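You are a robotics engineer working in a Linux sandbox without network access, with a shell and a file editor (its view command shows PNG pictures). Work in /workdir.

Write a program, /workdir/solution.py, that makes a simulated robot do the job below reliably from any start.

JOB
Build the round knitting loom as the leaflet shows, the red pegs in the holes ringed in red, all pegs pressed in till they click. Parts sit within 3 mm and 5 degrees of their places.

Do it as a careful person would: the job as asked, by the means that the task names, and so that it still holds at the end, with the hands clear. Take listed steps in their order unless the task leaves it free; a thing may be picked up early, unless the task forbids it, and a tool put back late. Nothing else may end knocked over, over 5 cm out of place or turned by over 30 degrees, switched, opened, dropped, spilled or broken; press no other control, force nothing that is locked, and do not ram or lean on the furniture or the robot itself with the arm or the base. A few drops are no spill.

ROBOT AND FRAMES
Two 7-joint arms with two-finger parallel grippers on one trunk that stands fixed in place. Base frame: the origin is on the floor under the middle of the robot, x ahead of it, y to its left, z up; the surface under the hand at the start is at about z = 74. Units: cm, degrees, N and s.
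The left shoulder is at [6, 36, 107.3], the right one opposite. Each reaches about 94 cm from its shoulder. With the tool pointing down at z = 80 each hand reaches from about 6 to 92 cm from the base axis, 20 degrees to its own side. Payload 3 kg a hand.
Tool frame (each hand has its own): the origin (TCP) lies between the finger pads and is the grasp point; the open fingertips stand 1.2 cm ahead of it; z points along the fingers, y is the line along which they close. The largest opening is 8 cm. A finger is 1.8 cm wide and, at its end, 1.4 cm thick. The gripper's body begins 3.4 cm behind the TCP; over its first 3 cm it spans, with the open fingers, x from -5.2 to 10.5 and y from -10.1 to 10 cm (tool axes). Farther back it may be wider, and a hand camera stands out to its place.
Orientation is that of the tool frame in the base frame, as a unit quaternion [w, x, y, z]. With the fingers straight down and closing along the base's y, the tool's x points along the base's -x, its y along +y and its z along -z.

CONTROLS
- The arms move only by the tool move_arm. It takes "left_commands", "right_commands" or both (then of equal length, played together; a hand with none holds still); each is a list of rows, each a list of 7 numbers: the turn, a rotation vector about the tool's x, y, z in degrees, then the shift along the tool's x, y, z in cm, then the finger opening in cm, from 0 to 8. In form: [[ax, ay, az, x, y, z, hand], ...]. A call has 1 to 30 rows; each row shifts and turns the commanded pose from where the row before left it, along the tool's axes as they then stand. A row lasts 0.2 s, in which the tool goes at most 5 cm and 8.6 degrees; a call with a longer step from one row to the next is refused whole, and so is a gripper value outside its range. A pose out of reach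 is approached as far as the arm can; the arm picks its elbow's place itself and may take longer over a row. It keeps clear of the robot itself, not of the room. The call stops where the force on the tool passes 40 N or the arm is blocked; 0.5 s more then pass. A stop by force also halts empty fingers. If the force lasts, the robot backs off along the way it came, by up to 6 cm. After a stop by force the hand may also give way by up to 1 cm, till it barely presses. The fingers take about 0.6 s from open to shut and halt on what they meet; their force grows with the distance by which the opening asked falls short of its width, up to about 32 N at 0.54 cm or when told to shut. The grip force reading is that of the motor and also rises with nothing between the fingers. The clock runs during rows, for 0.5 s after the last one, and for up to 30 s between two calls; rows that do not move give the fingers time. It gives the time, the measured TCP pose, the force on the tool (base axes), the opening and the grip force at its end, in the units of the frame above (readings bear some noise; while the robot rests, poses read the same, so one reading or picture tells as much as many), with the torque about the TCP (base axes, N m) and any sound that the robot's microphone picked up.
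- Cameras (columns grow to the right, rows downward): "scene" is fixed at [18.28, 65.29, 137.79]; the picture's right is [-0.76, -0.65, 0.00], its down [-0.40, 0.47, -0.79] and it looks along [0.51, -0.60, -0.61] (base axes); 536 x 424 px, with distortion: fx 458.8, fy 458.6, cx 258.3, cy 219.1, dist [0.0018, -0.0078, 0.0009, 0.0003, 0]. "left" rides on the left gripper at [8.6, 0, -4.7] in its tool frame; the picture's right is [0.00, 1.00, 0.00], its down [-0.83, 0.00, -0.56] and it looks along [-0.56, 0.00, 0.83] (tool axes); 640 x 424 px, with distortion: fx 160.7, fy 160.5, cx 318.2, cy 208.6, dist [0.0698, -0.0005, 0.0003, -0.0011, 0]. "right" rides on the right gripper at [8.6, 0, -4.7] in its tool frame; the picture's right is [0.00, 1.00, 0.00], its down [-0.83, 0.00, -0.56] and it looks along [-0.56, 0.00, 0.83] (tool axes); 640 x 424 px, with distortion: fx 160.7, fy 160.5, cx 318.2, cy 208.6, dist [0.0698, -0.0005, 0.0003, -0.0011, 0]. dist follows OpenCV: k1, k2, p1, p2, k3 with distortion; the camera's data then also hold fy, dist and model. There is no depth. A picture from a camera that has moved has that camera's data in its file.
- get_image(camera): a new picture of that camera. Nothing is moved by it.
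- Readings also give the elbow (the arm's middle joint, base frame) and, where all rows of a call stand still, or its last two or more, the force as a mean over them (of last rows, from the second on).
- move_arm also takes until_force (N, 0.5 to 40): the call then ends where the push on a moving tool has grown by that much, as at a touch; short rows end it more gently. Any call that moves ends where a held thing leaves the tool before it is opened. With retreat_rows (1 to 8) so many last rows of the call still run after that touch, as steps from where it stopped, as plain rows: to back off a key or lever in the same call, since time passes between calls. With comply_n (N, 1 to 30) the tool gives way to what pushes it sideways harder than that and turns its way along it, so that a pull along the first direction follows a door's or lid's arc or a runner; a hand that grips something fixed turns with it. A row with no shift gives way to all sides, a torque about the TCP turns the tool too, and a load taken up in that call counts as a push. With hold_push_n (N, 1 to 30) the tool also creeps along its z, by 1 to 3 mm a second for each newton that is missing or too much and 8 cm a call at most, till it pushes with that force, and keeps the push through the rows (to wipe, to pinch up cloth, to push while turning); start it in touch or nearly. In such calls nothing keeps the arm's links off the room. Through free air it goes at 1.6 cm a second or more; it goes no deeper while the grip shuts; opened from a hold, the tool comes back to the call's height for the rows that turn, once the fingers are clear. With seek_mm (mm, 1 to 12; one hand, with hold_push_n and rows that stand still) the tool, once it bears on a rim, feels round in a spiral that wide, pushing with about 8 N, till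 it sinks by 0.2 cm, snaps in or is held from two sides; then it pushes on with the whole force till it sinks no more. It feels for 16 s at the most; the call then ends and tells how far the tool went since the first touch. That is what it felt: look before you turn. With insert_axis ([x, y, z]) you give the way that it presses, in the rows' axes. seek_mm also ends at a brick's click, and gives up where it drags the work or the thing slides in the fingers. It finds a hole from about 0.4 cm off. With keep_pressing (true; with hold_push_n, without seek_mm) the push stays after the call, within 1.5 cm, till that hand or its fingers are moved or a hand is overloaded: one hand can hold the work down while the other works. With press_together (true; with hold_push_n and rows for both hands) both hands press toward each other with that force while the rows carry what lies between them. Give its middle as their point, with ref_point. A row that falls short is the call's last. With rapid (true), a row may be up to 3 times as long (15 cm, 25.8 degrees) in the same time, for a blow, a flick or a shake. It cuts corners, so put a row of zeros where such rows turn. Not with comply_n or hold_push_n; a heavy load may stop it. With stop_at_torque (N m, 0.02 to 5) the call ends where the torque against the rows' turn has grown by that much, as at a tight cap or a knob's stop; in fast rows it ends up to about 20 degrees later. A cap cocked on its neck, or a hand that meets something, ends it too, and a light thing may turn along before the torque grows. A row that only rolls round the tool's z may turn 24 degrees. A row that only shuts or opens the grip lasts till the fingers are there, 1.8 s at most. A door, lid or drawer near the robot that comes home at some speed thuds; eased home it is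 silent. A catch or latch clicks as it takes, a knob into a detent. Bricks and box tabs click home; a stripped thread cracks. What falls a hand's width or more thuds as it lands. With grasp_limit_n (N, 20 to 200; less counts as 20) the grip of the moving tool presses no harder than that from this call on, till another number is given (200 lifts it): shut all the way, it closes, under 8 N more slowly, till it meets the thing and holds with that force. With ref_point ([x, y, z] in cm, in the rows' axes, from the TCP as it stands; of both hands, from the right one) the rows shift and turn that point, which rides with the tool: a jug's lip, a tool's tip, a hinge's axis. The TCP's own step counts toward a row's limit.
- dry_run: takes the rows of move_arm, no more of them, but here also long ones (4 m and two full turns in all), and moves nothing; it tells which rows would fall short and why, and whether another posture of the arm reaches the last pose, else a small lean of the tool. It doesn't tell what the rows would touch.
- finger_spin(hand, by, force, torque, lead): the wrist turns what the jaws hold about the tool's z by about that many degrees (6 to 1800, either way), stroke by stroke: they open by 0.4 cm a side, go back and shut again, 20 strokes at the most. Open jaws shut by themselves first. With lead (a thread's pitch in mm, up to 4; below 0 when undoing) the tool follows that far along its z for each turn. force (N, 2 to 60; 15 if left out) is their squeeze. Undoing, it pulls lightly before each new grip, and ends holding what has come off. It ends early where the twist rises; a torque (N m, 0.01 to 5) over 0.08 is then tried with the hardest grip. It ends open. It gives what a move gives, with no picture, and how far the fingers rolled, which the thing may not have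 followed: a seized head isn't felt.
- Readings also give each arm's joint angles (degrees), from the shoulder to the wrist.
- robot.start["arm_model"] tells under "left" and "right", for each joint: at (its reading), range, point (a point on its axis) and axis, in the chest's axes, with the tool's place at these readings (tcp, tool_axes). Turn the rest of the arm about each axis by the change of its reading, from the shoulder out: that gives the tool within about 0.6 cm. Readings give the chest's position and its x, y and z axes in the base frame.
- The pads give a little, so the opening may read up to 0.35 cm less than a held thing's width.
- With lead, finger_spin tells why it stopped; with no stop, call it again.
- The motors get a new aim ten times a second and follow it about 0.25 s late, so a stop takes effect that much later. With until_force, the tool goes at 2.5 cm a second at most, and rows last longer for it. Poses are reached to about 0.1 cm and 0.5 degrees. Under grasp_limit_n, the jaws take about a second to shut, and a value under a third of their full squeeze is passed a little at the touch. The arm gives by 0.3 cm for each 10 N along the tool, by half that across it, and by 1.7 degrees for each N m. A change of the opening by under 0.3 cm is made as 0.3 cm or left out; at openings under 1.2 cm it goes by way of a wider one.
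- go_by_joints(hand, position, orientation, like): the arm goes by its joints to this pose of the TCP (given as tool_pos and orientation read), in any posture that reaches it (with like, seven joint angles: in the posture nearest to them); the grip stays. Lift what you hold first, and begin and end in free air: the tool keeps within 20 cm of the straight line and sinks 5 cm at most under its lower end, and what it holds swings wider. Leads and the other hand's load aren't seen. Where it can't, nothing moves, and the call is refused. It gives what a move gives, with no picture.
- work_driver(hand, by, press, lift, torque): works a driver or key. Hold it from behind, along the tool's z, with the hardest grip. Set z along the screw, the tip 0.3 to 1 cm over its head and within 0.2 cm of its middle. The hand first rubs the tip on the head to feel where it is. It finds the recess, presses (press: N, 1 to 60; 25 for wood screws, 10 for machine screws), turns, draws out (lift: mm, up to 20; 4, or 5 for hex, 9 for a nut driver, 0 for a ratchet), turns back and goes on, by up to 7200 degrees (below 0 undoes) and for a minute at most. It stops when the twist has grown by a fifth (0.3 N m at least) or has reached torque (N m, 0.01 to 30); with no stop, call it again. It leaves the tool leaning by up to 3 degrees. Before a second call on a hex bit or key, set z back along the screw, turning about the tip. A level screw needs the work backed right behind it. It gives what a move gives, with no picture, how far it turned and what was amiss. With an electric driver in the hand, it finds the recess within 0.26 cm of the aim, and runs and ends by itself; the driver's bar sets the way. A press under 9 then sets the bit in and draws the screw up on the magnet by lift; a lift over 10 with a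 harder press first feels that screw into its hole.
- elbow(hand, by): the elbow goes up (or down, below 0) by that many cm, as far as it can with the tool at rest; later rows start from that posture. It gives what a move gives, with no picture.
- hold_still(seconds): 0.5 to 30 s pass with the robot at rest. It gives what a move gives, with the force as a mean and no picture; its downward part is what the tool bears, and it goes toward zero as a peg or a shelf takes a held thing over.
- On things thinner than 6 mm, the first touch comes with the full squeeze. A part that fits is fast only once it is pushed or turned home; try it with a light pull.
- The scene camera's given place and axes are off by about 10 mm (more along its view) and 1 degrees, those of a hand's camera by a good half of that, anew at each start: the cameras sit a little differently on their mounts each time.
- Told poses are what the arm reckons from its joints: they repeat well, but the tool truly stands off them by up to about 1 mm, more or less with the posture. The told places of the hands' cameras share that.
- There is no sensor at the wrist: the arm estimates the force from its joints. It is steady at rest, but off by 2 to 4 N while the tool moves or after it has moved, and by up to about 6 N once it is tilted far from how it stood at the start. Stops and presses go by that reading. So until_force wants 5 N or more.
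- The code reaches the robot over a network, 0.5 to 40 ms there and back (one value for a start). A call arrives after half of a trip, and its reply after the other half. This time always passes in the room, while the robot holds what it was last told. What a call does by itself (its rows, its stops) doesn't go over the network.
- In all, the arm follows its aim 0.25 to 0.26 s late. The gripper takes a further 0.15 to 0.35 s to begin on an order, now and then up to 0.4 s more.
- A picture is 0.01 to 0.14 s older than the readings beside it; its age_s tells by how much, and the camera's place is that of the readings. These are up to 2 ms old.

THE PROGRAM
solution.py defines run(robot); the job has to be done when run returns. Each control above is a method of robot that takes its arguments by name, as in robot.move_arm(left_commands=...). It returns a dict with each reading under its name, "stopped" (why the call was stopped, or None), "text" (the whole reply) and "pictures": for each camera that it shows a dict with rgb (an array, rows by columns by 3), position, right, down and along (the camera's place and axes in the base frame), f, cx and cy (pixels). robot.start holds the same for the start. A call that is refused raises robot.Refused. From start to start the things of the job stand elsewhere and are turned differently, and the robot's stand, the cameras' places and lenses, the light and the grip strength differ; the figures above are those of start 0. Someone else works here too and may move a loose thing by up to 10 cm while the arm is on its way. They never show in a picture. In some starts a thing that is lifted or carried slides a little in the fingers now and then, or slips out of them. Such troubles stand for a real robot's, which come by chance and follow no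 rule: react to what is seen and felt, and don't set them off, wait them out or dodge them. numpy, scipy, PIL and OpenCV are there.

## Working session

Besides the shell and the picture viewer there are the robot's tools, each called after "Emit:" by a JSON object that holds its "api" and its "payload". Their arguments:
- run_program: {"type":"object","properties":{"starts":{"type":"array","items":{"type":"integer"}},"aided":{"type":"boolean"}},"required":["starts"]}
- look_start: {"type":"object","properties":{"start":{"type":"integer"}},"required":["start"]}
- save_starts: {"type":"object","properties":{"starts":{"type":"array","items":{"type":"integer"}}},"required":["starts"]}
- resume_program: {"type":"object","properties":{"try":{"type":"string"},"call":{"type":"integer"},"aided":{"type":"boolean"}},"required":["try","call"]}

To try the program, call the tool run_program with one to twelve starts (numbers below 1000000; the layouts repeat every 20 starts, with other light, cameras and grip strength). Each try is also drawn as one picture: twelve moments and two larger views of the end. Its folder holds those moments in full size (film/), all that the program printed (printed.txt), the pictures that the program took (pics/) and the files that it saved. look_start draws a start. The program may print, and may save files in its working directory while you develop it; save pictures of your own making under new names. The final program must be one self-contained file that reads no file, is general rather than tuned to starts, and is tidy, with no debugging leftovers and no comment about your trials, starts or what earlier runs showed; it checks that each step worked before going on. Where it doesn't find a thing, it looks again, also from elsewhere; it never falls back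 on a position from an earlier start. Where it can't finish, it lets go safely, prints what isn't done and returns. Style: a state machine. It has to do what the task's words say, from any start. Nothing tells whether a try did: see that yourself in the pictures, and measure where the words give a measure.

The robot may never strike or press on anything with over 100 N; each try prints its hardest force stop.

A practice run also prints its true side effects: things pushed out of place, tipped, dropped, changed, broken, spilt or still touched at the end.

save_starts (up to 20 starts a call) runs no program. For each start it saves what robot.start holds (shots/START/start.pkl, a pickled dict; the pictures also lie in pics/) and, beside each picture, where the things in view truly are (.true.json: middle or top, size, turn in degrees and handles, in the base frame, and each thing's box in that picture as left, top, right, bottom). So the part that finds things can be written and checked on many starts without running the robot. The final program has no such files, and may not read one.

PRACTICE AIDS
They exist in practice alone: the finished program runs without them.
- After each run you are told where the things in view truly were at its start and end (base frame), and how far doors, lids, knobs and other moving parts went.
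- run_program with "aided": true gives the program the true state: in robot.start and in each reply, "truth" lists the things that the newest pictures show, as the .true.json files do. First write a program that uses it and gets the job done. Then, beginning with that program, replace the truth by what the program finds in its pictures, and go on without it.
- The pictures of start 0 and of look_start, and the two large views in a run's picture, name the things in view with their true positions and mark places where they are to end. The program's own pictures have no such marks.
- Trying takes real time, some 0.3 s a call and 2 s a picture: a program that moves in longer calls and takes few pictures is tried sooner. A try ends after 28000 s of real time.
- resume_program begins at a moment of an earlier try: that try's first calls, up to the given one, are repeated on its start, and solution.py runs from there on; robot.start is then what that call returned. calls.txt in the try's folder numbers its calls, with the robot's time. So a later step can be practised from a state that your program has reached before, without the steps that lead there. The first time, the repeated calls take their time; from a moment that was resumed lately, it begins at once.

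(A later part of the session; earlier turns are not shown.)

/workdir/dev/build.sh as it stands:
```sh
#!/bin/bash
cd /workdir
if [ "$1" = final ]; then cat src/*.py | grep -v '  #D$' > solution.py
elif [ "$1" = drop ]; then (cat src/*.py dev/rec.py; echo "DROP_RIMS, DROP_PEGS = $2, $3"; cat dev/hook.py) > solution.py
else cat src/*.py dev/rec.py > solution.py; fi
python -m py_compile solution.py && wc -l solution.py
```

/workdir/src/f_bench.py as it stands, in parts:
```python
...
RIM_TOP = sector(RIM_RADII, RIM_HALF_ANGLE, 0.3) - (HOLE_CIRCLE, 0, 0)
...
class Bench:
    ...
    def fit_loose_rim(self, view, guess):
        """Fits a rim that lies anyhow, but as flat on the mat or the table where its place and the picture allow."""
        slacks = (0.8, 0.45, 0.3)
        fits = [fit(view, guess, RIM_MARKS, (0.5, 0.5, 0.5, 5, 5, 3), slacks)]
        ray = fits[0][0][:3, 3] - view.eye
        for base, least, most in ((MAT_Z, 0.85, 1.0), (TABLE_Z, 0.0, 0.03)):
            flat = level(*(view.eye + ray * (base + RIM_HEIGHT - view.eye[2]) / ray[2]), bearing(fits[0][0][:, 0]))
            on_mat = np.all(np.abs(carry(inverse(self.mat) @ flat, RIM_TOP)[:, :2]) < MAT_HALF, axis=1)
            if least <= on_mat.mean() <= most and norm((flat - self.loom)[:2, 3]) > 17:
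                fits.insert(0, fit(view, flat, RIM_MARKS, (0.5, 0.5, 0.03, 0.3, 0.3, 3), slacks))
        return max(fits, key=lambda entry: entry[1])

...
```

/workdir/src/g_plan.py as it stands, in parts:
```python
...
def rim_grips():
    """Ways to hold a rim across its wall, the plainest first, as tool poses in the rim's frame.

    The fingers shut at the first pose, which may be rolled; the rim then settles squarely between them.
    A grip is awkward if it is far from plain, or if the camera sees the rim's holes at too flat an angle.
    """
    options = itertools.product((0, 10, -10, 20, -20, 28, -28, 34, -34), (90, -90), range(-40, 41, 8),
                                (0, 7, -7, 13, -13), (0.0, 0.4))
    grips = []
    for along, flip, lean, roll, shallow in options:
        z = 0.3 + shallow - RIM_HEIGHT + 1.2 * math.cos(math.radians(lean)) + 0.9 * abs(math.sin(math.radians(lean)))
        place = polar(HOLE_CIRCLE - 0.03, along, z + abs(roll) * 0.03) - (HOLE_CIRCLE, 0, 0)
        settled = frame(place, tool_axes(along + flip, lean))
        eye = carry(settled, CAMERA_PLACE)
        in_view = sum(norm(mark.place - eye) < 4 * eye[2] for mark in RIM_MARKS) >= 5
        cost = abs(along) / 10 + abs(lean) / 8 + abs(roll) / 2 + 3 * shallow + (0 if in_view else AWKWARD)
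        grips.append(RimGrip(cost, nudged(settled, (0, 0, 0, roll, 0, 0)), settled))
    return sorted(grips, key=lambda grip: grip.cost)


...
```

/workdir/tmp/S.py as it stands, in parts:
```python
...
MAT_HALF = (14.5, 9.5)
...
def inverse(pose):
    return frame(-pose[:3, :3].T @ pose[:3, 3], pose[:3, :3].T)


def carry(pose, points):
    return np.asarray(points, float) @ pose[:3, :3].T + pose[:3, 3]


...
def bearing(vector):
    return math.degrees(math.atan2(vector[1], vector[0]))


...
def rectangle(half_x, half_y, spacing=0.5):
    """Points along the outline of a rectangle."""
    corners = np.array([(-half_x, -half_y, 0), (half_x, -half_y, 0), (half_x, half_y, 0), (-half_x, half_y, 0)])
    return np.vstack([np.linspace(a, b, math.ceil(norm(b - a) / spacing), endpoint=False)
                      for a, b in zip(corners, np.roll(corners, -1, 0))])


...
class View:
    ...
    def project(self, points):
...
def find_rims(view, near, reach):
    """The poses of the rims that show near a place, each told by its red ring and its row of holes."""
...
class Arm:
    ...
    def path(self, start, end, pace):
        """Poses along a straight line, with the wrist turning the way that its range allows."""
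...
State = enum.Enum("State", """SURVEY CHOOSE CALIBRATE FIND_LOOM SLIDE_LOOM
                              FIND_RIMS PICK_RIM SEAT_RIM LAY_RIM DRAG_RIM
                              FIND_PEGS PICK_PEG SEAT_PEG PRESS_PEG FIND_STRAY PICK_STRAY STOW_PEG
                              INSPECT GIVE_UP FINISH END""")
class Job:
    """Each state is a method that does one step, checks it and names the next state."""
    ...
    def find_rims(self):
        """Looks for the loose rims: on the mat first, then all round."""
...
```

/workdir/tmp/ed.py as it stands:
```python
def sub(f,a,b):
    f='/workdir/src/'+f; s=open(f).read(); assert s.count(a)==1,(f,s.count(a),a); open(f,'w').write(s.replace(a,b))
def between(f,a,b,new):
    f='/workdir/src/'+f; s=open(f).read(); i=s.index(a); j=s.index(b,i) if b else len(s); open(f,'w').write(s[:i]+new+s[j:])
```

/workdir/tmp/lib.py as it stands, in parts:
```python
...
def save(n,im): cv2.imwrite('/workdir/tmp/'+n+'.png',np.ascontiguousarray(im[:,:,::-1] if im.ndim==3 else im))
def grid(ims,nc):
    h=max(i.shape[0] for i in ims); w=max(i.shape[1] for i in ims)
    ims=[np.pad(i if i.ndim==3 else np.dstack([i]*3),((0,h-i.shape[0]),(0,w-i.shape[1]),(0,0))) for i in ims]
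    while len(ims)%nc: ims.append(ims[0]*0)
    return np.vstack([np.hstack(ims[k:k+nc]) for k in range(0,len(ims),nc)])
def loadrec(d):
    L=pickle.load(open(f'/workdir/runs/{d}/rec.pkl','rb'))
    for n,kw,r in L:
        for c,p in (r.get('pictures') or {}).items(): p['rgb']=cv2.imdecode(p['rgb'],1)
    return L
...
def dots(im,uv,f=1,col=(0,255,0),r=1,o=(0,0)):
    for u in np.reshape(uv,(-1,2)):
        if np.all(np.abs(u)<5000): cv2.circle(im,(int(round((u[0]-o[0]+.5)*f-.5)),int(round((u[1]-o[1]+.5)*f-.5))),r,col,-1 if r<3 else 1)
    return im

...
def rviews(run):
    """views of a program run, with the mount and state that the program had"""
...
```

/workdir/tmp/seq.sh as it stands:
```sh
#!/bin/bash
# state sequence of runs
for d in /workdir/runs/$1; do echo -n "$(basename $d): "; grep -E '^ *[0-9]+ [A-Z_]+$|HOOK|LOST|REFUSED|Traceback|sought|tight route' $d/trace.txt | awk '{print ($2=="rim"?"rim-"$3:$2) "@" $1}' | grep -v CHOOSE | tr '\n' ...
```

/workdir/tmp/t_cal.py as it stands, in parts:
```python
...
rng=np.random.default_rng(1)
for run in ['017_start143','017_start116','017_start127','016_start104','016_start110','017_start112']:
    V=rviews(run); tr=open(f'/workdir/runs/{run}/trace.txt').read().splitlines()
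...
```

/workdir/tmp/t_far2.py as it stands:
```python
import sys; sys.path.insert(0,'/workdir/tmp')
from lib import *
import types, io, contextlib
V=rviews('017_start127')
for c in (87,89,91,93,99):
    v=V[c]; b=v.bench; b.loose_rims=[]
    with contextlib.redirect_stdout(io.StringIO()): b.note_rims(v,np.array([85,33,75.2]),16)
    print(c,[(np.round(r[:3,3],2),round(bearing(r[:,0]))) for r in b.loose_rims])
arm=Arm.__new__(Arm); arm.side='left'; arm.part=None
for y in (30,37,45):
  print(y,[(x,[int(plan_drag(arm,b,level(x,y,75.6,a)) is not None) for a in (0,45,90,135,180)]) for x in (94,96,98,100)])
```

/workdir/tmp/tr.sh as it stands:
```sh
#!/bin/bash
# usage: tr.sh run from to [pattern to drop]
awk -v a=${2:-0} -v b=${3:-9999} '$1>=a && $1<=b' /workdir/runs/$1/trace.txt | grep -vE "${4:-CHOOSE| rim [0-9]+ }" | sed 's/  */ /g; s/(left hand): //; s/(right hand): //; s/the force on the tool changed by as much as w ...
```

Emit:
{"api": "run_program", "payload": {"starts": [127,143], "aided": true}}

```text
start 127: the program ran to its end; ended at 653 s after 390 calls; force stops 0; side effects: none; picture: runs/018_start127/film.png
truly, at the start (base frame, cm): loom base ring middle [75.5, 6.6, 75.4], turned -116.0 degrees; quarter rim middle [62.0, 34.8, 76.0], turned -94.0 degrees; quarter rim middle [69.0, 34.4, 76.0], turned -94.0 degrees; quarter rim middle [75.9, 33.9, 76.0], turned -94.0 degrees; quarter rim middle [92.1, 37.2, 75.4], turned 37.0 degrees; loom peg middle [70.1, -16.6, 77.9], turned -96.0 degrees; loom peg middle [74.9, -17.1, 77.9], turned -96.0 degrees; loom peg middle [79.6, -17.5, 77.9], turned -96.0 degrees; loom peg middle [84.4, -18.0, 77.9], turned -96.0 degrees; loom peg middle [83.9, -22.8, 77.9], turned -96.0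 degrees; loom peg middle [69.6, -21.4, 77.9], turned -96.0 degrees; loom peg middle [74.4, -21.8, 77.9], turned -96.0 degrees; loom peg middle [79.2, -22.3, 77.9], turned -96.0 degrees; loom peg middle [78.7, -27.1, 77.9], turned -96.0 degrees; loom peg middle [83.5, -27.6, 77.9], turned -96.0 degrees; loom peg middle [69.1, -26.1, 77.9], turned -96.0 degrees
truly, at the end (base frame, cm): loom base ring middle [63.8, 3.5, 75.4], turned -114.0 degrees; quarter rim middle [70.7, 0.4, 76.5], turned -115.0 degrees; quarter rim middle [67.0, 10.4, 76.5], turned -24.0 degrees; quarter rim middle [60.7, -3.4, 76.5], turned 156.0 degrees; quarter rim middle [57.0, 6.6, 76.5], turned 65.0 degrees; loom peg middle [71.1, 8.0, 78.2], turned -75.0 degrees; loom peg middle [55.4, 2.1, 78.2], turned -67.0 degrees; loom peg middle [65.2, -4.9, 78.1], turned 45.0 degrees; loom peg middle [72.2, 4.9, 78.2], turned -176.0 degrees; loom peg middle [68.3, -3.7, 78.2], turned -76.0 degrees; loom peg middle [62.5, 11.9, 78.1], turned -105.0 degrees; loom peg middle [55.6, 5.5, 78.2], turned -46.0 degrees; loom peg middle [61.9, -4.8, 78.1], turned -46.0 degrees; loom peg middle [56.6, -1.0, 78.1], turned -66.0 degrees; loom peg middle [72.1, 1.6, 78.1], turned -46.0 degrees; loom peg middle [65.8, 11.8, 78.2], turned -56.0 degrees
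 390 Done: the loom is built.

start 143: the program ran to its end; ended at 557 s after 347 calls; force stops 0; side effects: none; picture: runs/018_start143/film.png
truly, at the start (base frame, cm): loom base ring middle [77.9, 2.4, 75.4], turned -12.0 degrees; quarter rim middle [65.7, 33.4, 76.0], turned -96.0 degrees; quarter rim middle [72.7, 32.6, 76.0], turned -96.0 degrees; quarter rim middle [79.7, 31.9, 76.0], turned -96.0 degrees; quarter rim middle [87.8, 33.7, 76.0], turned -90.0 degrees; loom peg middle [70.3, -15.8, 77.9], turned -89.0 degrees; loom peg middle [75.1, -15.7, 77.9], turned -89.0 degrees; loom peg middle [79.9, -15.6, 77.9], turned -89.0 degrees; loom peg middle [84.7, -15.5, 77.9], turned -89.0 degrees; loom peg middle [84.8, -20.3, 77.9], turned -89.0 degrees; loom peg middle [70.4, -20.6, 77.9], turned -89.0 degrees; loom peg middle [75.2, -20.5, 77.9], turned -89.0 degrees; loom peg middle [80.0, -20.4, 77.9], turned -89.0 degrees; loom peg middle [80.1, -25.2, 77.9], turned -89.0 degrees; loom peg middle [84.9, -25.1, 77.9], turned -89.0 degrees; loom peg middle [70.5, -25.4, 77.9], turned -89.0 degrees
truly, at the end (base frame, cm): loom base ring middle [65.2, 1.4, 75.4], turned -12.0 degrees; quarter rim middle [72.6, -0.2, 76.5], turned -102.0 degrees; quarter rim middle [66.7, 8.8, 76.5], turned -12.0 degrees; quarter rim middle [63.6, -6.0, 76.5], turned 168.0 degrees; quarter rim middle [57.8, 2.9, 76.5], turned 78.0 degrees; loom peg middle [71.1, -4.7, 78.2], turned -80.0 degrees; loom peg middle [62.0, 9.3, 78.2], turned -40.0 degrees; loom peg middle [57.3, -1.8, 78.1], turned -129.0 degrees; loom peg middle [68.4, -6.5, 78.2], turned -69.0 degrees; loom peg middle [59.1, -4.6, 78.1], turned -71.0 degrees; loom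 peg middle [73.1, 4.6, 78.2], turned -69.0 degrees; loom peg middle [65.2, 9.9, 78.2], turned -28.0 degrees; loom peg middle [56.7, 1.5, 78.2], turned -29.0 degrees; loom peg middle [59.2, 7.5, 78.2], turned -60.0 degrees; loom peg middle [65.1, -7.1, 78.2], turned -78.0 degrees; loom peg middle [73.7, 1.3, 78.2], turned -99.0 degrees
 347 Done: the loom is built.
```

```bash
cd /workdir && tmp/seq.sh '018*' | cut -c1-400; tmp/tr.sh 018_start127 78 150 'CHOOSE| rim [0-9]+ |follow' | head -60; python - <<'E'
import sys; sys.path.insert(0,'tmp')
from lib import *
L=loadrec('018_start127'); prev=None
for i,(n,kw,r) in enumerate(L[:150]):
    T=[(t['centre'],t['yaw'],t['tilt']) for t in r.get('truth') or [] if 'rim' in t['name'] and t['centre'][1]>22 and i>78]
    if T and T!=prev: print(i,n,r.get('left_tool_pos'),r.get('left_ft_force'),T); prev=T
E
```

```text
018_start127: .. R* PICK_RIM@78 FIND_RIMS@85 PICK_RIM@89 FIND_RIMS@97 PICK_RIM@101 DRAG_RIM@101 FIND_RIMS@107 PICK_RIM@111 DRAG_RIM@111 FIND_RIMS@116 PICK_RIM@120 LAY_RIM@125 R* .. P* end  390 Done: the loom is built.
018_start143: .. R* PICK_RIM@78 LAY_RIM@83 R* .. P* sought@184 P* end  347 Done: the loom is built.
 78 rim seated 6 [ 0. 0.01 -0.02] 0.08
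 78 PICK_RIM
 78 plan rim 8.9
 80 rim at 6 [91.62 37.94 76.51] [0. 0. 1.] 128 grip 8.7 [-0. 0. 0.8] [-32. 7. 0.]
 83 gripped 0.0 [0.1 1.1 1.7] [ 0.02 -0.1 -0.01]
 85 FIND_RIMS
 89 PICK_RIM
 89 plan rim 11.9
 91 rim at 6 [92.4 36.53 75.58] [-0. -0. 1.] 127 grip 11.7 [-0.5 2.9 0.9] [-19. 7. 0.]
 94 gripped 0.0 [-0.4 0.7 7.6] [ 0.07 -0.02 0.44]
 97 FIND_RIMS
 101 PICK_RIM
 101 plan rim inf
 101 DRAG_RIM
 104 drag 3 [94.4 35.2 75.6] [94.1 35.2 77.1] [ 0.67 -0.01 -0.74]
 105 stopped left row 13 the force on the tool changed by as much as [94.27 35.13 77.11] [1.2 0.6 2.1] 0.0
 106 dragged [89.3 34.8 77.1] [3.3 1.3 4. ]
 107 FIND_RIMS
 111 PICK_RIM
 111 plan rim 7.9
 111 DRAG_RIM
 113 drag 4 [90.8 35.1 75.6] [90.9 35.2 77.1] [ 0.5 -0. -0.87]
 114 stopped left row 13 the force on the tool changed by as much as [90.97 35.06 77.09] [0.8 0.8 2.5] 0.0
 115 dragged [85.9 34.8 76.8] [ 0.7 -0.3 1. ]
 116 FIND_RIMS
 120 PICK_RIM
 120 plan rim 7.3
 122 rim at 6 [89.31 35.76 75.59] [-0. -0. 1.] 156 grip 7.2 [-0.5 -2.9 0.6] [-30. 11. 0.]
 125 gripped 3.76 [-0.5 1.2 4. ] [0.02 0.03 0.06]
 125 LAY_RIM
 129 stopped left row 5 the force on the tool changed by as much as w [64.33 29.36 77.5 ] [0.6 0.4 0.8] 3.76
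 131 PICK_RIM
 131 plan rim 0.6
 133 rim at 6 [64.86 32.25 76.79] [-0. 0. 1.] 0 grip 0.0 [-0. 0. -0.1] [ 0. -0. 0.]
 136 gripped 3.9 [-0.1 -0.4 1.6] [0.02 0.01 0.01]
 138 SEAT_RIM
 143 rim height 0.1 [-1.7 1.9 9.1] [0.01 0.03]
 147 rim seated 6 [ 0.01 -0.01 0.02] 0.07
 147 SLIDE_LOOM
 147 site pegs [63.9 3.5 75.7] trouble [1.1 0. 1.1 0. ] True
79 move_arm [92.11, 38.05, 82.88] [0.2, 0.2, 1.7] [([92.1, 37.2, 75.4], 37.0, 7)]
83 move_arm [91.66, 37.82, 77.3] [0.1, 1.1, 1.7] [([93.0, 35.8, 74.8], 37.0, 0)]
94 move_arm [90.49, 34.33, 76.91] [-0.4, 0.7, 7.6] [([95.0, 34.5, 74.8], 40.0, 0)]
106 move_arm [89.28, 34.84, 77.09] [3.3, 1.3, 4.0] [([91.5, 34.5, 74.8], 46.0, 0)]
115 move_arm [85.94, 34.84, 76.84] [0.7, -0.3, 1.0] [([90.2, 35.3, 74.8], 66.0, 0)]
125 move_arm [91.0, 38.22, 76.25] [-0.5, 1.2, 4.0] [([90.3, 35.4, 74.8], 67.0, 0)]
126 move_arm [69.04, 30.93, 80.13] [1.0, 1.4, -0.3] [([70.8, 33.5, 79.1], -121.0, 21)]
127 move_arm [64.33, 29.37, 78.97] [0.6, 0.9, 0.3] [([64.0, 32.3, 77.5], -91.0, 0)]
129 move_arm [64.33, 29.36, 77.5] [0.6, 0.4, 0.8] [([64.0, 32.3, 76.0], -91.0, 0)]
136 move_arm [64.85, 32.26, 76.7] [-0.1, -0.4, 1.6] [([64.0, 32.3, 76.0], -90.0, 0)]
138 move_arm [64.83, 32.31, 79.64] [-0.3, 0.3, -1.2] [([64.0, 32.4, 78.9], -90.0, 0)]
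```

```bash
cd /workdir && python - <<'E'
import sys; sys.path.insert(0,'tmp')
from ed import *
sub('f_bench.py','(0.5, 0.5, 0.03, 0.3, 0.3, 3)','(0.5, 0.5, 0, 0, 0, 3)')
sub('g_plan.py','''    options = itertools.product((0, 10, -10, 20, -20, 28, -28, 34, -34), (90, -90), range(-40, 41, 8),
                                (0, 7, -7, 13, -13), (0.0, 0.4))
    grips = []
    for along, flip, lean, roll, shallow in options:
''','''    stances = [*itertools.product(range(-40, 41, 8), (0, 7, -7), [0.0]), *itertools.product((0, 8, -8), [0], [0.4])]
    grips = []
    for along, flip, (lean, roll, shallow) in itertools.product((0, 10, -10, 20, -20, 28, -28, 34, -34), (90, -90), stances):
''')
E
python tmp/t_flat.py | tail -2 | sed 's/np.float64//g; s/np.False_/-/g; s/np.True_/FLAT/g; s/016_start//g'; python tmp/t_far2.py | head -5
```

```text
140 0.9428571428571428 [0.08 0.15 0.27]
[((0.08), -, 75.7, 8, '100', 19), ((0.05), -, 75.7, 8, '100', 21), ((0.1), -, 75.7, 8, '100', 71), ((0.72), -, 75.5, 6, '101', 30), ((0.19), -, 75.5, 6, '101', 48), ((0.42), -, 75.9, 9, '102', 30), ((0.11), -, 75.9, 9, '102', 64), ((0.17), -, 75.9, 9, '102', 80), ((0.1), -, 75.9, 9, '102', 82), ((0.29), -, 75.8, 10, '104', 21), ((0.11), -, 75.8, 10, '104', 56), ((0.14), -, 75.8, 10, '104', 72), ((0.45), FLAT, 75.7, 8, '105', 21), ((0.14), -, 75.7, 8, '105', 55), ((0.13), FLAT, 74.8, 0, '105', 79), ((0.12), FLAT, 74.8, 0, '105', 81), ((0.61), -, 75.4, 7, '107', 30), ((0.08), -, 75.4, 7, '107', 48), ((0.06), -, 75.4, 7, '107', 80), ((0.26), -, 75.5, 6, '108', 30), ((0.24), -, 75.5, 6, '108', 64), ((0.11), -, 75.5, 6, '108', 80), ((0.87), FLAT, 75.5, 8, '110', 21), ((0.85), FLAT, 75.5, 8, '110', 36), ((0.2), FLAT, 75.9, 9, '110', 38), ((0.72), -, 75.5, 8, '110', 72), ((0.12), FLAT, 74.8, 0, '110', 88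), ((0.08), FLAT, 74.8, 0, '110', 90), ((0.1), -, 75.9, 14, '111', 21), ((0.12), -, 75.9, 14, '111', 70)]
87 []
89 [(array([96.35, 29.72, 75.6 ]), 104)]
91 [(array([96.31, 29.56, 75.6 ]), 105)]
93 [(array([96.36, 29.71, 75.6 ]), 105)]
99 [(array([96.43, 29.79, 75.6 ]), 105)]
```

```bash
cd /workdir && python - <<'E'
import sys; sys.path.insert(0,'tmp')
from lib import *
V=rviews('016_start110'); ims=[]
for c in (36,38):
    v=V[c]; b=v.bench
    im=dots(v.rgb.copy(),v.project(carry(b.mat,rectangle(*MAT_HALF))))
    ims.append(im)
    print([(t['centre'],t['yaw'],t['tilt']) for t in v.truth if 'rim' in t['name']], b.mat[:3,3],bearing(b.mat[:,0]))
    for r in find_rims(v,b.mat[:3,3],16):
        f,a=b.fit_loose_rim(v,r); print(r[:3,3],r[:3,2],'->',f[:3,3],f[:3,2],a, np.all(np.abs(carry(inverse(b.mat) @ f, RIM_TOP)[:, :2]) < MAT_HALF, axis=1).mean())
save('a',grid(ims,2))
E
```

```text
[([57.3, 23.5, 75.9], -85.0, 9), ([61.3, 33.4, 76.0], -92.0, 0), ([68.3, 33.1, 76.0], -92.0, 0), ([84.1, 35.3, 75.5], -38.0, 8)] [64.  33.2 75.2] 0.0
   rim 390 [67.7 28.3] 0.94 6
[69.28 32.95 76.76] [ 0.02 -0.    1.  ] -> [69.29 32.95 76.8 ] [0. 0. 1.] 6 1.0
[([57.3, 23.5, 75.9], -85.0, 9), ([61.3, 33.4, 76.0], -92.0, 0), ([68.3, 33.1, 76.0], -92.0, 0), ([84.1, 35.3, 75.5], -38.0, 8)] [64.  33.2 75.2] 0.0
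   rim 374 [57.2 18.7] 0.9 6
[58.1  23.4  76.76] [ 0.02 -0.15  0.99] -> [58.1  23.4  76.78] [ 0.01 -0.15  0.99] 6 0.4753246753246753
```

View /workdir/tmp/a.png

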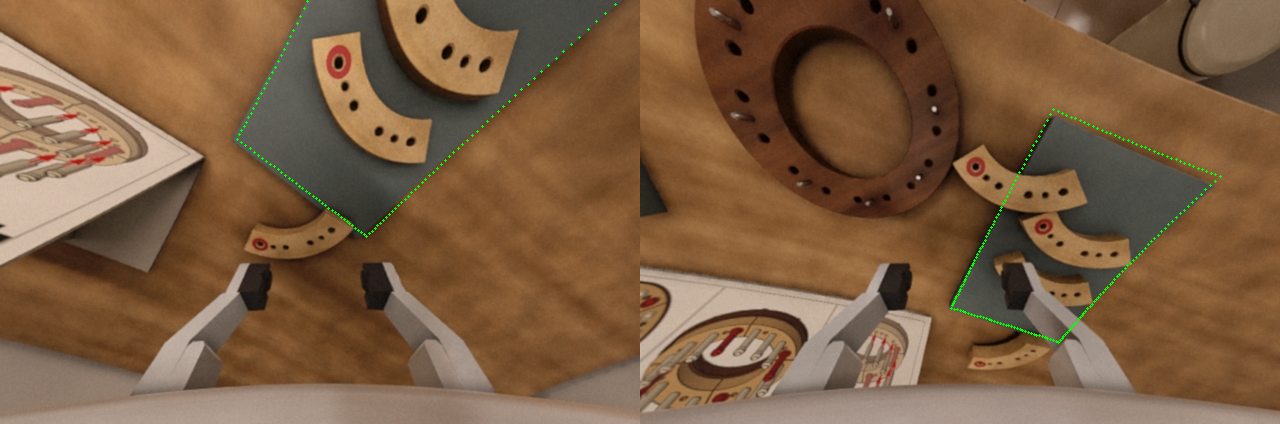

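```bash
cd /workdir && cat >> dev/hook.py <<'E'
if not DROP_PEGS:
    Job.find_pegs = lambda self: State.FINISH
E
dev/build.sh drop 1 0
```

```text
1847 solution.py
```

Emit:
{"api": "run_program", "payload": {"starts": [147,149,150,151,152,153,154,156,158,162], "aided": true}}

```text
start 147: the program ran to its end; ended at 272 s after 166 calls; force stops 0; side effects: none; picture: runs/019_start147/film.png
truly, at the start (base frame, cm): loom base ring middle [75.5, 6.6, 75.4], turned -116.0 degrees; quarter rim middle [62.0, 34.8, 76.0], turned -94.0 degrees; quarter rim middle [69.0, 34.4, 76.0], turned -94.0 degrees; quarter rim middle [75.9, 33.9, 76.0], turned -94.0 degrees; quarter rim middle [92.1, 37.2, 75.4], turned 37.0 degrees; loom peg middle [70.1, -16.6, 77.9], turned -96.0 degrees; loom peg middle [74.9, -17.1, 77.9], turned -96.0 degrees; loom peg middle [79.6, -17.5, 77.9], turned -96.0 degrees; loom peg middle [84.4, -18.0, 77.9], turned -96.0 degrees; loom peg middle [83.9, -22.8, 77.9], turned -96.0 degrees; loom peg middle [69.6, -21.4, 77.9], turned -96.0 degrees; loom peg middle [74.4, -21.8, 77.9], turned -96.0 degrees; loom peg middle [79.2, -22.3, 77.9], turned -96.0 degrees; loom peg middle [78.7, -27.1, 77.9], turned -96.0 degrees; loom peg middle [83.5, -27.6, 77.9], turned -96.0 degrees; loom peg middle [69.1, -26.1, 77.9], turned -96.0 degrees
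truly, at the end (base frame, cm): loom base ring middle [65.3, 0.9, 75.4], turned -116.0 degrees; quarter rim middle [72.1, -2.3, 76.5], turned -116.0 degrees; quarter rim middle [68.6, 7.8, 76.5], turned -26.0 degrees; quarter rim middle [62.0, -5.8, 76.5], turned 154.0 degrees; quarter rim middle [58.5, 4.2, 76.5], turned 64.0 degrees; loom peg middle [70.1, -16.6, 77.9], turned -96.0 degrees; loom peg middle [74.9, -17.1, 77.9], turned -96.0 degrees; loom peg middle [79.6, -17.5, 77.9], turned -96.0 degrees; loom peg middle [84.4, -18.0, 77.9], turned -96.0 degrees; loom peg middle [83.9, -22.8, 77.9], turned -96.0 degrees; loom peg middle [69.6, -21.4, 77.9], turned -96.0 degrees; loom peg middle [74.4, -21.8, 77.9], turned -96.0 degrees; loom peg middle [79.2, -22.3, 77.9], turned -96.0 degrees; loom peg middle [78.7, -27.1, 77.9], turned -96.0 degrees; loom peg middle [83.5, -27.6, 77.9], turned -96.0 degrees; loom peg middle [69.1, -26.1, 77.9], turned -96.0 degrees
 166 Not done: 16 pegs are not in the loom.

start 149: the program ran to its end; ended at 238 s after 134 calls; force stops 0; side effects: none; picture: runs/019_start149/film.png
truly, at the start (base frame, cm): loom base ring middle [76.4, 11.1, 75.4], turned -86.0 degrees; quarter rim middle [62.8, 33.3, 76.0], turned -94.0 degrees; quarter rim middle [72.4, 40.0, 76.0], turned -94.0 degrees; quarter rim middle [79.4, 39.5, 76.0], turned -94.0 degrees; quarter rim middle [89.9, 42.2, 76.0], turned 84.0 degrees; loom peg middle [68.6, -13.8, 77.9], turned -83.0 degrees; loom peg middle [73.4, -13.2, 77.9], turned -83.0 degrees; loom peg middle [78.2, -12.6, 77.9], turned -83.0 degrees; loom peg middle [82.9, -12.0, 77.9], turned -83.0 degrees; loom peg middle [83.5, -16.8, 77.9], turned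 -83.0 degrees; loom peg middle [69.2, -18.6, 77.9], turned -83.0 degrees; loom peg middle [74.0, -18.0, 77.9], turned -83.0 degrees; loom peg middle [78.8, -17.4, 77.9], turned -83.0 degrees; loom peg middle [79.4, -22.1, 77.9], turned -83.0 degrees; loom peg middle [84.1, -21.5, 77.9], turned -83.0 degrees; loom peg middle [69.8, -23.3, 77.9], turned -83.0 degrees
truly, at the end (base frame, cm): loom base ring middle [63.7, 3.2, 75.4], turned -84.0 degrees; quarter rim middle [71.3, 3.9, 76.5], turned -84.0 degrees; quarter rim middle [64.5, -4.3, 76.5], turned -174.0 degrees; quarter rim middle [63.0, 10.7, 76.5], turned 6.0 degrees; quarter rim middle [56.2, 2.5, 76.5], turned 96.0 degrees; loom peg middle [68.6, -13.8, 77.9], turned -83.0 degrees; loom peg middle [73.4, -13.2, 77.9], turned -83.0 degrees; loom peg middle [78.2, -12.6, 77.9], turned -83.0 degrees; loom peg middle [82.9, -12.0, 77.9], turned -83.0 degrees; loom peg middle [83.5, -16.8, 77.9], turned -83.0 degrees; loom peg middle [69.2, -18.6, 77.9], turned -83.0 degrees; loom peg middle [74.0, -18.0, 77.9], turned -83.0 degrees; loom peg middle [78.8, -17.4, 77.9], turned -83.0 degrees; loom peg middle [79.4, -22.1, 77.9], turned -83.0 degrees; loom peg middle [84.1, -21.5, 77.9], turned -83.0 degrees; loom peg middle [69.8, -23.3, 77.9], turned -83.0 degrees
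 134 Not done: 16 pegs are not in the loom.

start 150: the program ran to its end; ended at 162 s after 102 calls; force stops 0; side effects: none; picture: runs/019_start150/film.png
truly, at the start (base frame, cm): loom base ring middle [57.3, 5.3, 75.4], turned 137.0 degrees; quarter rim middle [53.4, 41.7, 76.0], turned -89.0 degrees; quarter rim middle [61.3, 33.3, 76.0], turned -92.0 degrees; quarter rim middle [68.3, 33.1, 76.0], turned -92.0 degrees; quarter rim middle [84.1, 35.3, 75.5], turned -38.0 degrees; loom peg middle [58.9, -18.3, 77.9], turned -79.0 degrees; loom peg middle [63.6, -17.3, 77.9], turned -79.0 degrees; loom peg middle [68.3, -16.4, 77.9], turned -79.0 degrees; loom peg middle [73.0, -15.4, 77.9], turned -79.0 degrees; loom peg middle [73.9, -20.1, 77.9], turned -79.0 degrees; loom peg middle [59.8, -23.0, 77.9], turned -79.0 degrees; loom peg middle [64.5, -22.0, 77.9], turned -79.0 degrees; loom peg middle [69.2, -21.1, 77.9], turned -79.0 degrees; loom peg middle [70.2, -25.8, 77.9], turned -79.0 degrees; loom peg middle [74.9, -24.8, 77.9], turned -79.0 degrees; loom peg middle [60.7, -27.7, 77.9], turned -79.0 degrees
truly, at the end (base frame, cm): loom base ring middle [57.4, 5.2, 75.4], turned 138.0 degrees; quarter rim middle [63.0, 0.1, 76.5], turned -132.0 degrees; quarter rim middle [62.5, 10.7, 76.5], turned -42.0 degrees; quarter rim middle [52.4, -0.4, 76.5], turned 138.0 degrees; quarter rim middle [51.8, 10.2, 76.5], turned 47.0 degrees; loom peg middle [58.9, -18.3, 77.9], turned -79.0 degrees; loom peg middle [63.6, -17.3, 77.9], turned -79.0 degrees; loom peg middle [68.3, -16.4, 77.9], turned -79.0 degrees; loom peg middle [73.0, -15.4, 77.9], turned -79.0 degrees; loom peg middle [73.9, -20.1, 77.9], turned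 -79.0 degrees; loom peg middle [59.8, -23.0, 77.9], turned -79.0 degrees; loom peg middle [64.5, -22.0, 77.9], turned -79.0 degrees; loom peg middle [69.2, -21.1, 77.9], turned -79.0 degrees; loom peg middle [70.2, -25.8, 77.9], turned -79.0 degrees; loom peg middle [74.9, -24.8, 77.9], turned -79.0 degrees; loom peg middle [60.7, -27.7, 77.9], turned -79.0 degrees
 102 Not done: 16 pegs are not in the loom.

start 151: the program ran to its end; ended at 194 s after 112 calls; force stops 0; side effects: none; picture: runs/019_start151/film.png
truly, at the start (base frame, cm): loom base ring middle [66.3, 5.1, 75.4], turned 27.0 degrees; quarter rim middle [56.9, 35.0, 76.0], turned -95.0 degrees; quarter rim middle [63.9, 34.4, 76.0], turned -95.0 degrees; quarter rim middle [70.9, 33.8, 76.0], turned -95.0 degrees; quarter rim middle [83.1, 41.2, 75.9], turned -56.0 degrees; loom peg middle [63.8, -16.1, 77.9], turned -86.0 degrees; loom peg middle [68.6, -15.8, 77.9], turned -86.0 degrees; loom peg middle [73.3, -15.5, 77.9], turned -86.0 degrees; loom peg middle [78.1, -15.2, 77.9], turned -86.0 degrees; loom peg middle [78.5, -20.0, 77.9], turned -86.0 degrees; loom peg middle [64.1, -20.9, 77.9], turned -86.0 degrees; loom peg middle [68.9, -20.6, 77.9], turned -86.0 degrees; loom peg middle [73.7, -20.3, 77.9], turned -86.0 degrees; loom peg middle [74.0, -25.1, 77.9], turned -86.0 degrees; loom peg middle [78.8, -24.8, 77.9], turned -86.0 degrees; loom peg middle [64.4, -25.7, 77.9], turned -86.0 degrees
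truly, at the end (base frame, cm): loom base ring middle [63.5, 3.7, 75.4], turned 28.0 degrees; quarter rim middle [67.1, -3.0, 76.5], turned -152.0 degrees; quarter rim middle [70.2, 7.2, 76.5], turned -62.0 degrees; quarter rim middle [60.0, 10.3, 76.5], turned 28.0 degrees; quarter rim middle [56.8, 0.2, 76.5], turned 118.0 degrees; loom peg middle [63.8, -16.1, 77.9], turned -86.0 degrees; loom peg middle [68.6, -15.8, 77.9], turned -86.0 degrees; loom peg middle [73.3, -15.5, 77.9], turned -86.0 degrees; loom peg middle [78.1, -15.2, 77.9], turned -86.0 degrees; loom peg middle [78.5, -20.0, 77.9], turned -86.0 degrees; loom peg middle [64.1, -20.9, 77.9], turned -86.0 degrees; loom peg middle [68.9, -20.6, 77.9], turned -86.0 degrees; loom peg middle [73.7, -20.3, 77.9], turned -86.0 degrees; loom peg middle [74.0, -25.1, 77.9], turned -86.0 degrees; loom peg middle [78.8, -24.8, 77.9], turned -86.0 degrees; loom peg middle [64.4, -25.7, 77.9], turned -86.0 degrees
 112 Not done: 16 pegs are not in the loom.

start 152: the program ran to its end; ended at 189 s after 120 calls; force stops 0; side effects: none; picture: runs/019_start152/film.png
truly, at the start (base frame, cm): loom base ring middle [60.3, 2.4, 75.4], turned 1.0 degrees; quarter rim middle [54.5, 35.7, 76.0], turned -96.0 degrees; quarter rim middle [62.1, 41.3, 76.0], turned 85.0 degrees; quarter rim middle [68.4, 34.2, 76.0], turned -96.0 degrees; quarter rim middle [82.3, 40.0, 75.7], turned 174.0 degrees; loom peg middle [60.0, -17.1, 77.9], turned -87.0 degrees; loom peg middle [64.8, -16.8, 77.9], turned -87.0 degrees; loom peg middle [69.5, -16.6, 77.9], turned -87.0 degrees; loom peg middle [74.3, -16.3, 77.9], turned -87.0 degrees; loom peg middle [74.6, -21.1, 77.9], turned -87.0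 degrees; loom peg middle [60.2, -21.8, 77.9], turned -87.0 degrees; loom peg middle [65.0, -21.6, 77.9], turned -87.0 degrees; loom peg middle [69.8, -21.4, 77.9], turned -87.0 degrees; loom peg middle [70.0, -26.1, 77.9], turned -87.0 degrees; loom peg middle [74.8, -25.9, 77.9], turned -87.0 degrees; loom peg middle [60.4, -26.6, 77.9], turned -87.0 degrees
truly, at the end (base frame, cm): loom base ring middle [60.1, 4.6, 75.4], turned 0.0 degrees; quarter rim middle [60.1, 12.1, 76.5], turned 0.0 degrees; quarter rim middle [52.6, 4.5, 76.5], turned 90.0 degrees; quarter rim middle [67.7, 4.6, 76.5], turned -90.0 degrees; quarter rim middle [60.2, -3.0, 76.5], turned -180.0 degrees; loom peg middle [60.0, -17.1, 77.9], turned -87.0 degrees; loom peg middle [64.8, -16.8, 77.9], turned -87.0 degrees; loom peg middle [69.5, -16.6, 77.9], turned -87.0 degrees; loom peg middle [74.3, -16.3, 77.9], turned -87.0 degrees; loom peg middle [74.6, -21.1, 77.9], turned -87.0 degrees; loom peg middle [60.2, -21.8, 77.9], turned -87.0 degrees; loom peg middle [65.0, -21.6, 77.9], turned -87.0 degrees; loom peg middle [69.8, -21.4, 77.9], turned -87.0 degrees; loom peg middle [70.0, -26.1, 77.9], turned -87.0 degrees; loom peg middle [74.8, -25.9, 77.9], turned -87.0 degrees; loom peg middle [60.4, -26.6, 77.9], turned -87.0 degrees
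 120 Not done: 16 pegs are not in the loom.

start 153: the program ran to its end; ended at 199 s after 124 calls; force stops 0; side effects: none; picture: runs/019_start153/film.png
truly, at the start (base frame, cm): loom base ring middle [64.4, 3.5, 75.4], turned -27.0 degrees; quarter rim middle [52.1, 36.0, 76.0], turned -91.0 degrees; quarter rim middle [59.1, 35.9, 76.0], turned -91.0 degrees; quarter rim middle [66.1, 35.8, 76.0], turned -91.0 degrees; quarter rim middle [73.1, 35.7, 76.0], turned -91.0 degrees; loom peg middle [59.5, -17.4, 77.9], turned -87.0 degrees; loom peg middle [64.3, -17.1, 77.9], turned -87.0 degrees; loom peg middle [69.1, -16.8, 77.9], turned -87.0 degrees; loom peg middle [73.9, -16.5, 77.9], turned -87.0 degrees; loom peg middle [74.2, -21.3, 77.9], turned -87.0 degrees; loom peg middle [59.8, -22.2, 77.9], turned -87.0 degrees; loom peg middle [64.6, -21.9, 77.9], turned -87.0 degrees; loom peg middle [69.4, -21.6, 77.9], turned -87.0 degrees; loom peg middle [69.7, -26.4, 77.9], turned -87.0 degrees; loom peg middle [74.5, -26.1, 77.9], turned -87.0 degrees; loom peg middle [60.1, -27.0, 77.9], turned -87.0 degrees
truly, at the end (base frame, cm): loom base ring middle [62.9, 3.8, 75.4], turned -27.0 degrees; quarter rim middle [69.6, 0.4, 76.5], turned -117.0 degrees; quarter rim middle [66.3, 10.6, 76.5], turned -27.0 degrees; quarter rim middle [59.5, -2.9, 76.5], turned 153.0 degrees; quarter rim middle [56.1, 7.2, 76.5], turned 63.0 degrees; loom peg middle [59.5, -17.4, 77.9], turned -87.0 degrees; loom peg middle [64.3, -17.1, 77.9], turned -87.0 degrees; loom peg middle [69.1, -16.8, 77.9], turned -87.0 degrees; loom peg middle [73.9, -16.5, 77.9], turned -87.0 degrees; loom peg middle [74.2, -21.3, 77.9], turned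 -87.0 degrees; loom peg middle [59.8, -22.2, 77.9], turned -87.0 degrees; loom peg middle [64.6, -21.9, 77.9], turned -87.0 degrees; loom peg middle [69.4, -21.6, 77.9], turned -87.0 degrees; loom peg middle [69.7, -26.4, 77.9], turned -87.0 degrees; loom peg middle [74.5, -26.1, 77.9], turned -87.0 degrees; loom peg middle [60.1, -27.0, 77.9], turned -87.0 degrees
 124 Not done: 16 pegs are not in the loom.

start 154: the program ran to its end; ended at 179 s after 112 calls; force stops 0; side effects: none; picture: runs/019_start154/film.png
truly, at the start (base frame, cm): loom base ring middle [63.1, 5.2, 75.4], turned 8.0 degrees; quarter rim middle [57.8, 28.5, 76.0], turned -83.0 degrees; quarter rim middle [66.7, 32.6, 76.0], turned -94.0 degrees; quarter rim middle [73.7, 32.2, 76.0], turned -94.0 degrees; quarter rim middle [84.3, 37.2, 76.0], turned -85.0 degrees; loom peg middle [65.1, -14.4, 77.9], turned -96.0 degrees; loom peg middle [69.9, -15.0, 77.9], turned -96.0 degrees; loom peg middle [74.6, -15.5, 77.9], turned -96.0 degrees; loom peg middle [79.4, -16.0, 77.9], turned -96.0 degrees; loom peg middle [78.9, -20.8, 77.9], turned -96.0 degrees; loom peg middle [64.6, -19.2, 77.9], turned -96.0 degrees; loom peg middle [69.3, -19.7, 77.9], turned -96.0 degrees; loom peg middle [74.1, -20.3, 77.9], turned -96.0 degrees; loom peg middle [73.6, -25.1, 77.9], turned -96.0 degrees; loom peg middle [78.3, -25.6, 77.9], turned -96.0 degrees; loom peg middle [64.0, -24.0, 77.9], turned -96.0 degrees
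truly, at the end (base frame, cm): loom base ring middle [61.6, 6.3, 75.4], turned 8.0 degrees; quarter rim middle [69.1, 7.3, 76.5], turned -82.0 degrees; quarter rim middle [62.7, -1.2, 76.5], turned -172.0 degrees; quarter rim middle [60.6, 13.7, 76.5], turned 8.0 degrees; quarter rim middle [54.1, 5.2, 76.5], turned 98.0 degrees; loom peg middle [65.1, -14.4, 77.9], turned -96.0 degrees; loom peg middle [69.9, -15.0, 77.9], turned -96.0 degrees; loom peg middle [74.6, -15.5, 77.9], turned -96.0 degrees; loom peg middle [79.4, -16.0, 77.9], turned -96.0 degrees; loom peg middle [78.9, -20.8, 77.9], turned -96.0 degrees; loom peg middle [64.6, -19.2, 77.9], turned -96.0 degrees; loom peg middle [69.3, -19.7, 77.9], turned -96.0 degrees; loom peg middle [74.1, -20.3, 77.9], turned -96.0 degrees; loom peg middle [73.6, -25.1, 77.9], turned -96.0 degrees; loom peg middle [78.3, -25.6, 77.9], turned -96.0 degrees; loom peg middle [64.0, -24.0, 77.9], turned -96.0 degrees
 112 Not done: 16 pegs are not in the loom.

start 156: the program ran to its end; ended at 230 s after 137 calls; force stops 0; side effects: none; picture: runs/019_start156/film.png
truly, at the start (base frame, cm): loom base ring middle [65.6, 18.0, 75.4], turned -64.0 degrees; quarter rim middle [52.9, 46.4, 76.0], turned -77.0 degrees; quarter rim middle [59.7, 48.0, 76.0], turned -77.0 degrees; quarter rim middle [66.5, 49.6, 76.0], turned -77.0 degrees; quarter rim middle [73.3, 51.3, 76.0], turned -77.0 degrees; loom peg middle [60.6, -3.6, 77.9], turned -89.0 degrees; loom peg middle [65.4, -3.6, 77.9], turned -89.0 degrees; loom peg middle [70.1, -3.5, 77.9], turned -89.0 degrees; loom peg middle [74.9, -3.4, 77.9], turned -89.0 degrees; loom peg middle [75.0, -8.2, 77.9], turned -89.0 degrees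; loom peg middle [60.6, -8.4, 77.9], turned -89.0 degrees; loom peg middle [65.4, -8.4, 77.9], turned -89.0 degrees; loom peg middle [70.2, -8.3, 77.9], turned -89.0 degrees; loom peg middle [70.3, -13.1, 77.9], turned -89.0 degrees; loom peg middle [75.1, -13.0, 77.9], turned -89.0 degrees; loom peg middle [60.7, -13.2, 77.9], turned -89.0 degrees
truly, at the end (base frame, cm): loom base ring middle [56.6, 12.0, 75.4], turned -64.0 degrees; quarter rim middle [63.4, 15.3, 76.5], turned -64.0 degrees; quarter rim middle [59.9, 5.2, 76.5], turned -154.0 degrees; quarter rim middle [49.8, 8.6, 76.5], turned 116.0 degrees; quarter rim middle [53.3, 18.7, 76.5], turned 26.0 degrees; loom peg middle [60.6, -3.6, 77.9], turned -89.0 degrees; loom peg middle [65.4, -3.6, 77.9], turned -89.0 degrees; loom peg middle [70.1, -3.5, 77.9], turned -89.0 degrees; loom peg middle [74.9, -3.4, 77.9], turned -89.0 degrees; loom peg middle [75.0, -8.2, 77.9], turned -89.0 degrees; loom peg middle [60.6, -8.4, 77.9], turned -89.0 degrees; loom peg middle [65.4, -8.4, 77.9], turned -89.0 degrees; loom peg middle [70.2, -8.3, 77.9], turned -89.0 degrees; loom peg middle [70.3, -13.1, 77.9], turned -89.0 degrees; loom peg middle [75.1, -13.0, 77.9], turned -89.0 degrees; loom peg middle [60.7, -13.2, 77.9], turned -89.0 degrees
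 137 Not done: 16 pegs are not in the loom.

start 158: the program ran to its end; ended at 225 s after 140 calls; force stops 0; side effects: none; picture: runs/019_start158/film.png
truly, at the start (base frame, cm): loom base ring middle [64.8, 11.4, 75.4], turned -142.0 degrees; quarter rim middle [58.6, 41.2, 76.0], turned -97.0 degrees; quarter rim middle [65.6, 40.4, 76.0], turned -97.0 degrees; quarter rim middle [72.5, 39.6, 76.0], turned -97.0 degrees; quarter rim middle [87.7, 43.3, 75.3], turned -82.0 degrees; loom peg middle [64.0, -10.7, 77.9], turned -86.0 degrees; loom peg middle [68.8, -10.4, 77.9], turned -86.0 degrees; loom peg middle [73.6, -10.1, 77.9], turned -86.0 degrees; loom peg middle [78.3, -9.8, 77.9], turned -86.0 degrees; loom peg middle [78.6, -14.6, 77.9], turned -86.0 degrees; loom peg middle [64.3, -15.4, 77.9], turned -86.0 degrees; loom peg middle [69.1, -15.1, 77.9], turned -86.0 degrees; loom peg middle [73.8, -14.9, 77.9], turned -86.0 degrees; loom peg middle [74.1, -19.6, 77.9], turned -86.0 degrees; loom peg middle [78.9, -19.3, 77.9], turned -86.0 degrees; loom peg middle [64.6, -20.2, 77.9], turned -86.0 degrees
truly, at the end (base frame, cm): loom base ring middle [61.0, 7.3, 75.4], turned -141.0 degrees; quarter rim middle [65.7, 1.4, 76.5], turned -141.0 degrees; quarter rim middle [66.9, 12.0, 76.5], turned -51.0 degrees; quarter rim middle [56.3, 13.2, 76.5], turned 39.0 degrees; quarter rim middle [55.1, 2.6, 76.5], turned 129.0 degrees; loom peg middle [64.0, -10.7, 77.9], turned -86.0 degrees; loom peg middle [68.8, -10.4, 77.9], turned -86.0 degrees; loom peg middle [73.6, -10.1, 77.9], turned -86.0 degrees; loom peg middle [78.3, -9.8, 77.9], turned -86.0 degrees; loom peg middle [78.6, -14.6, 77.9], turned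 -86.0 degrees; loom peg middle [64.3, -15.4, 77.9], turned -86.0 degrees; loom peg middle [69.1, -15.1, 77.9], turned -86.0 degrees; loom peg middle [73.8, -14.9, 77.9], turned -86.0 degrees; loom peg middle [74.1, -19.6, 77.9], turned -86.0 degrees; loom peg middle [78.9, -19.3, 77.9], turned -86.0 degrees; loom peg middle [64.6, -20.2, 77.9], turned -86.0 degrees
 140 Not done: 16 pegs are not in the loom.

start 162: the program ran to its end; ended at 195 s after 126 calls; force stops 0; side effects: none; picture: runs/019_start162/film.png
truly, at the start (base frame, cm): loom base ring middle [61.5, -2.0, 75.4], turned -5.0 degrees; quarter rim middle [55.0, 26.5, 76.0], turned -90.0 degrees; quarter rim middle [62.0, 26.5, 76.0], turned -90.0 degrees; quarter rim middle [69.0, 26.5, 76.0], turned -90.0 degrees; quarter rim middle [81.0, 32.9, 75.9], turned -10.0 degrees; loom peg middle [58.8, -21.8, 77.9], turned -89.0 degrees; loom peg middle [63.6, -21.7, 77.9], turned -89.0 degrees; loom peg middle [68.4, -21.6, 77.9], turned -89.0 degrees; loom peg middle [73.2, -21.5, 77.9], turned -89.0 degrees; loom peg middle [73.3, -26.3, 77.9], turned -89.0 degrees; loom peg middle [58.9, -26.6, 77.9], turned -89.0 degrees; loom peg middle [63.7, -26.5, 77.9], turned -89.0 degrees; loom peg middle [68.5, -26.4, 77.9], turned -89.0 degrees; loom peg middle [68.6, -31.2, 77.9], turned -89.0 degrees; loom peg middle [73.4, -31.1, 77.9], turned -89.0 degrees; loom peg middle [59.0, -31.4, 77.9], turned -89.0 degrees
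truly, at the end (base frame, cm): loom base ring middle [61.4, -0.5, 75.4], turned -4.0 degrees; quarter rim middle [69.0, -1.0, 76.5], turned -94.0 degrees; quarter rim middle [61.9, 7.0, 76.5], turned -4.0 degrees; quarter rim middle [61.0, -8.1, 76.5], turned 176.0 degrees; quarter rim middle [53.9, -0.1, 76.5], turned 86.0 degrees; loom peg middle [58.8, -21.8, 77.9], turned -89.0 degrees; loom peg middle [63.6, -21.7, 77.9], turned -89.0 degrees; loom peg middle [68.4, -21.6, 77.9], turned -89.0 degrees; loom peg middle [73.2, -21.5, 77.9], turned -89.0 degrees; loom peg middle [73.3, -26.3, 77.9], turned -89.0 degrees; loom peg middle [58.9, -26.6, 77.9], turned -89.0 degrees; loom peg middle [63.7, -26.5, 77.9], turned -89.0 degrees; loom peg middle [68.5, -26.4, 77.9], turned -89.0 degrees; loom peg middle [68.6, -31.2, 77.9], turned -89.0 degrees; loom peg middle [73.4, -31.1, 77.9], turned -89.0 degrees; loom peg middle [59.0, -31.4, 77.9], turned -89.0 degrees
 126 Not done: 16 pegs are not in the loom.
```

```bash
cd /workdir && tmp/seq.sh '019*' | sed -E 's/@[0-9]+//g; s/ +[0-9]+ Not done: 16 pegs.*//' | cut -c1-420; grep -h HOOK runs/019*/trace.txt
```

```text
019_start147: .. R* HOOK LOST FIND_RIMS R* rim-sought PICK_RIM LAY_RIM LOST FIND_RIMS R* LAY_RIM FIND_LOOM PICK_RIM PICK_RIM R* PICK_RIM LAY_RIM R* .. FINISH
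019_start149: .. R* PICK_RIM LAY_RIM R* HOOK LOST FIND_RIMS R* rim-sought SLIDE_LOOM SLIDE_LOOM FIND_PEGS FINISH
019_start150: .. R* HOOK LOST FIND_RIMS R* .. FINISH
019_start151: .. R* HOOK LOST FIND_RIMS R* rim-sought SLIDE_LOOM SLIDE_LOOM FIND_PEGS FINISH
019_start152: .. PICK_RIM FIND_RIMS R* HOOK LOST R* FIND_RIMS R* .. FINISH
019_start153: .. R* HOOK LOST FIND_RIMS R* PICK_RIM FIND_RIMS R* .. FINISH
019_start154: .. R* HOOK LOST FIND_RIMS R* .. FINISH
019_start156: .. R* PICK_RIM FIND_RIMS R* HOOK LOST FIND_RIMS R* LAY_RIM FIND_LOOM R* .. FINISH
019_start158: .. R* HOOK LOST FIND_RIMS R* PICK_RIM DRAG_RIM FIND_RIMS PICK_RIM LAY_RIM R* .. FINISH
019_start162: .. R* LOST FIND_RIMS R* HOOK LOST FIND_RIMS R* PICK_RIM R* .. FINISH
  55    HOOK dropped rim 7 / 10 [69.5 17.  84.7]
  98    HOOK dropped rim 15 / 23 [59.  16.  84.2]
  78    HOOK dropped rim 3 / 13 [75.3 30.1 80.9]
  46    HOOK dropped rim 1 / 8 [66.2 30.8 80.6]
  48    HOOK dropped rim 1 / 9 [69.2 30.7 80.5]
  39    HOOK dropped rim 8 / 12 [65.9  9.8 84.5]
  39    HOOK dropped rim 3 / 8 [63.8 19.5 82.6]
  72    HOOK dropped rim 8 / 15 [60.3 35.3 83.4]
  46    HOOK dropped rim 4 / 8 [69.4 26.8 83.5]
  84    HOOK dropped rim 5 / 14 [66.5 12.7 82.3]
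```

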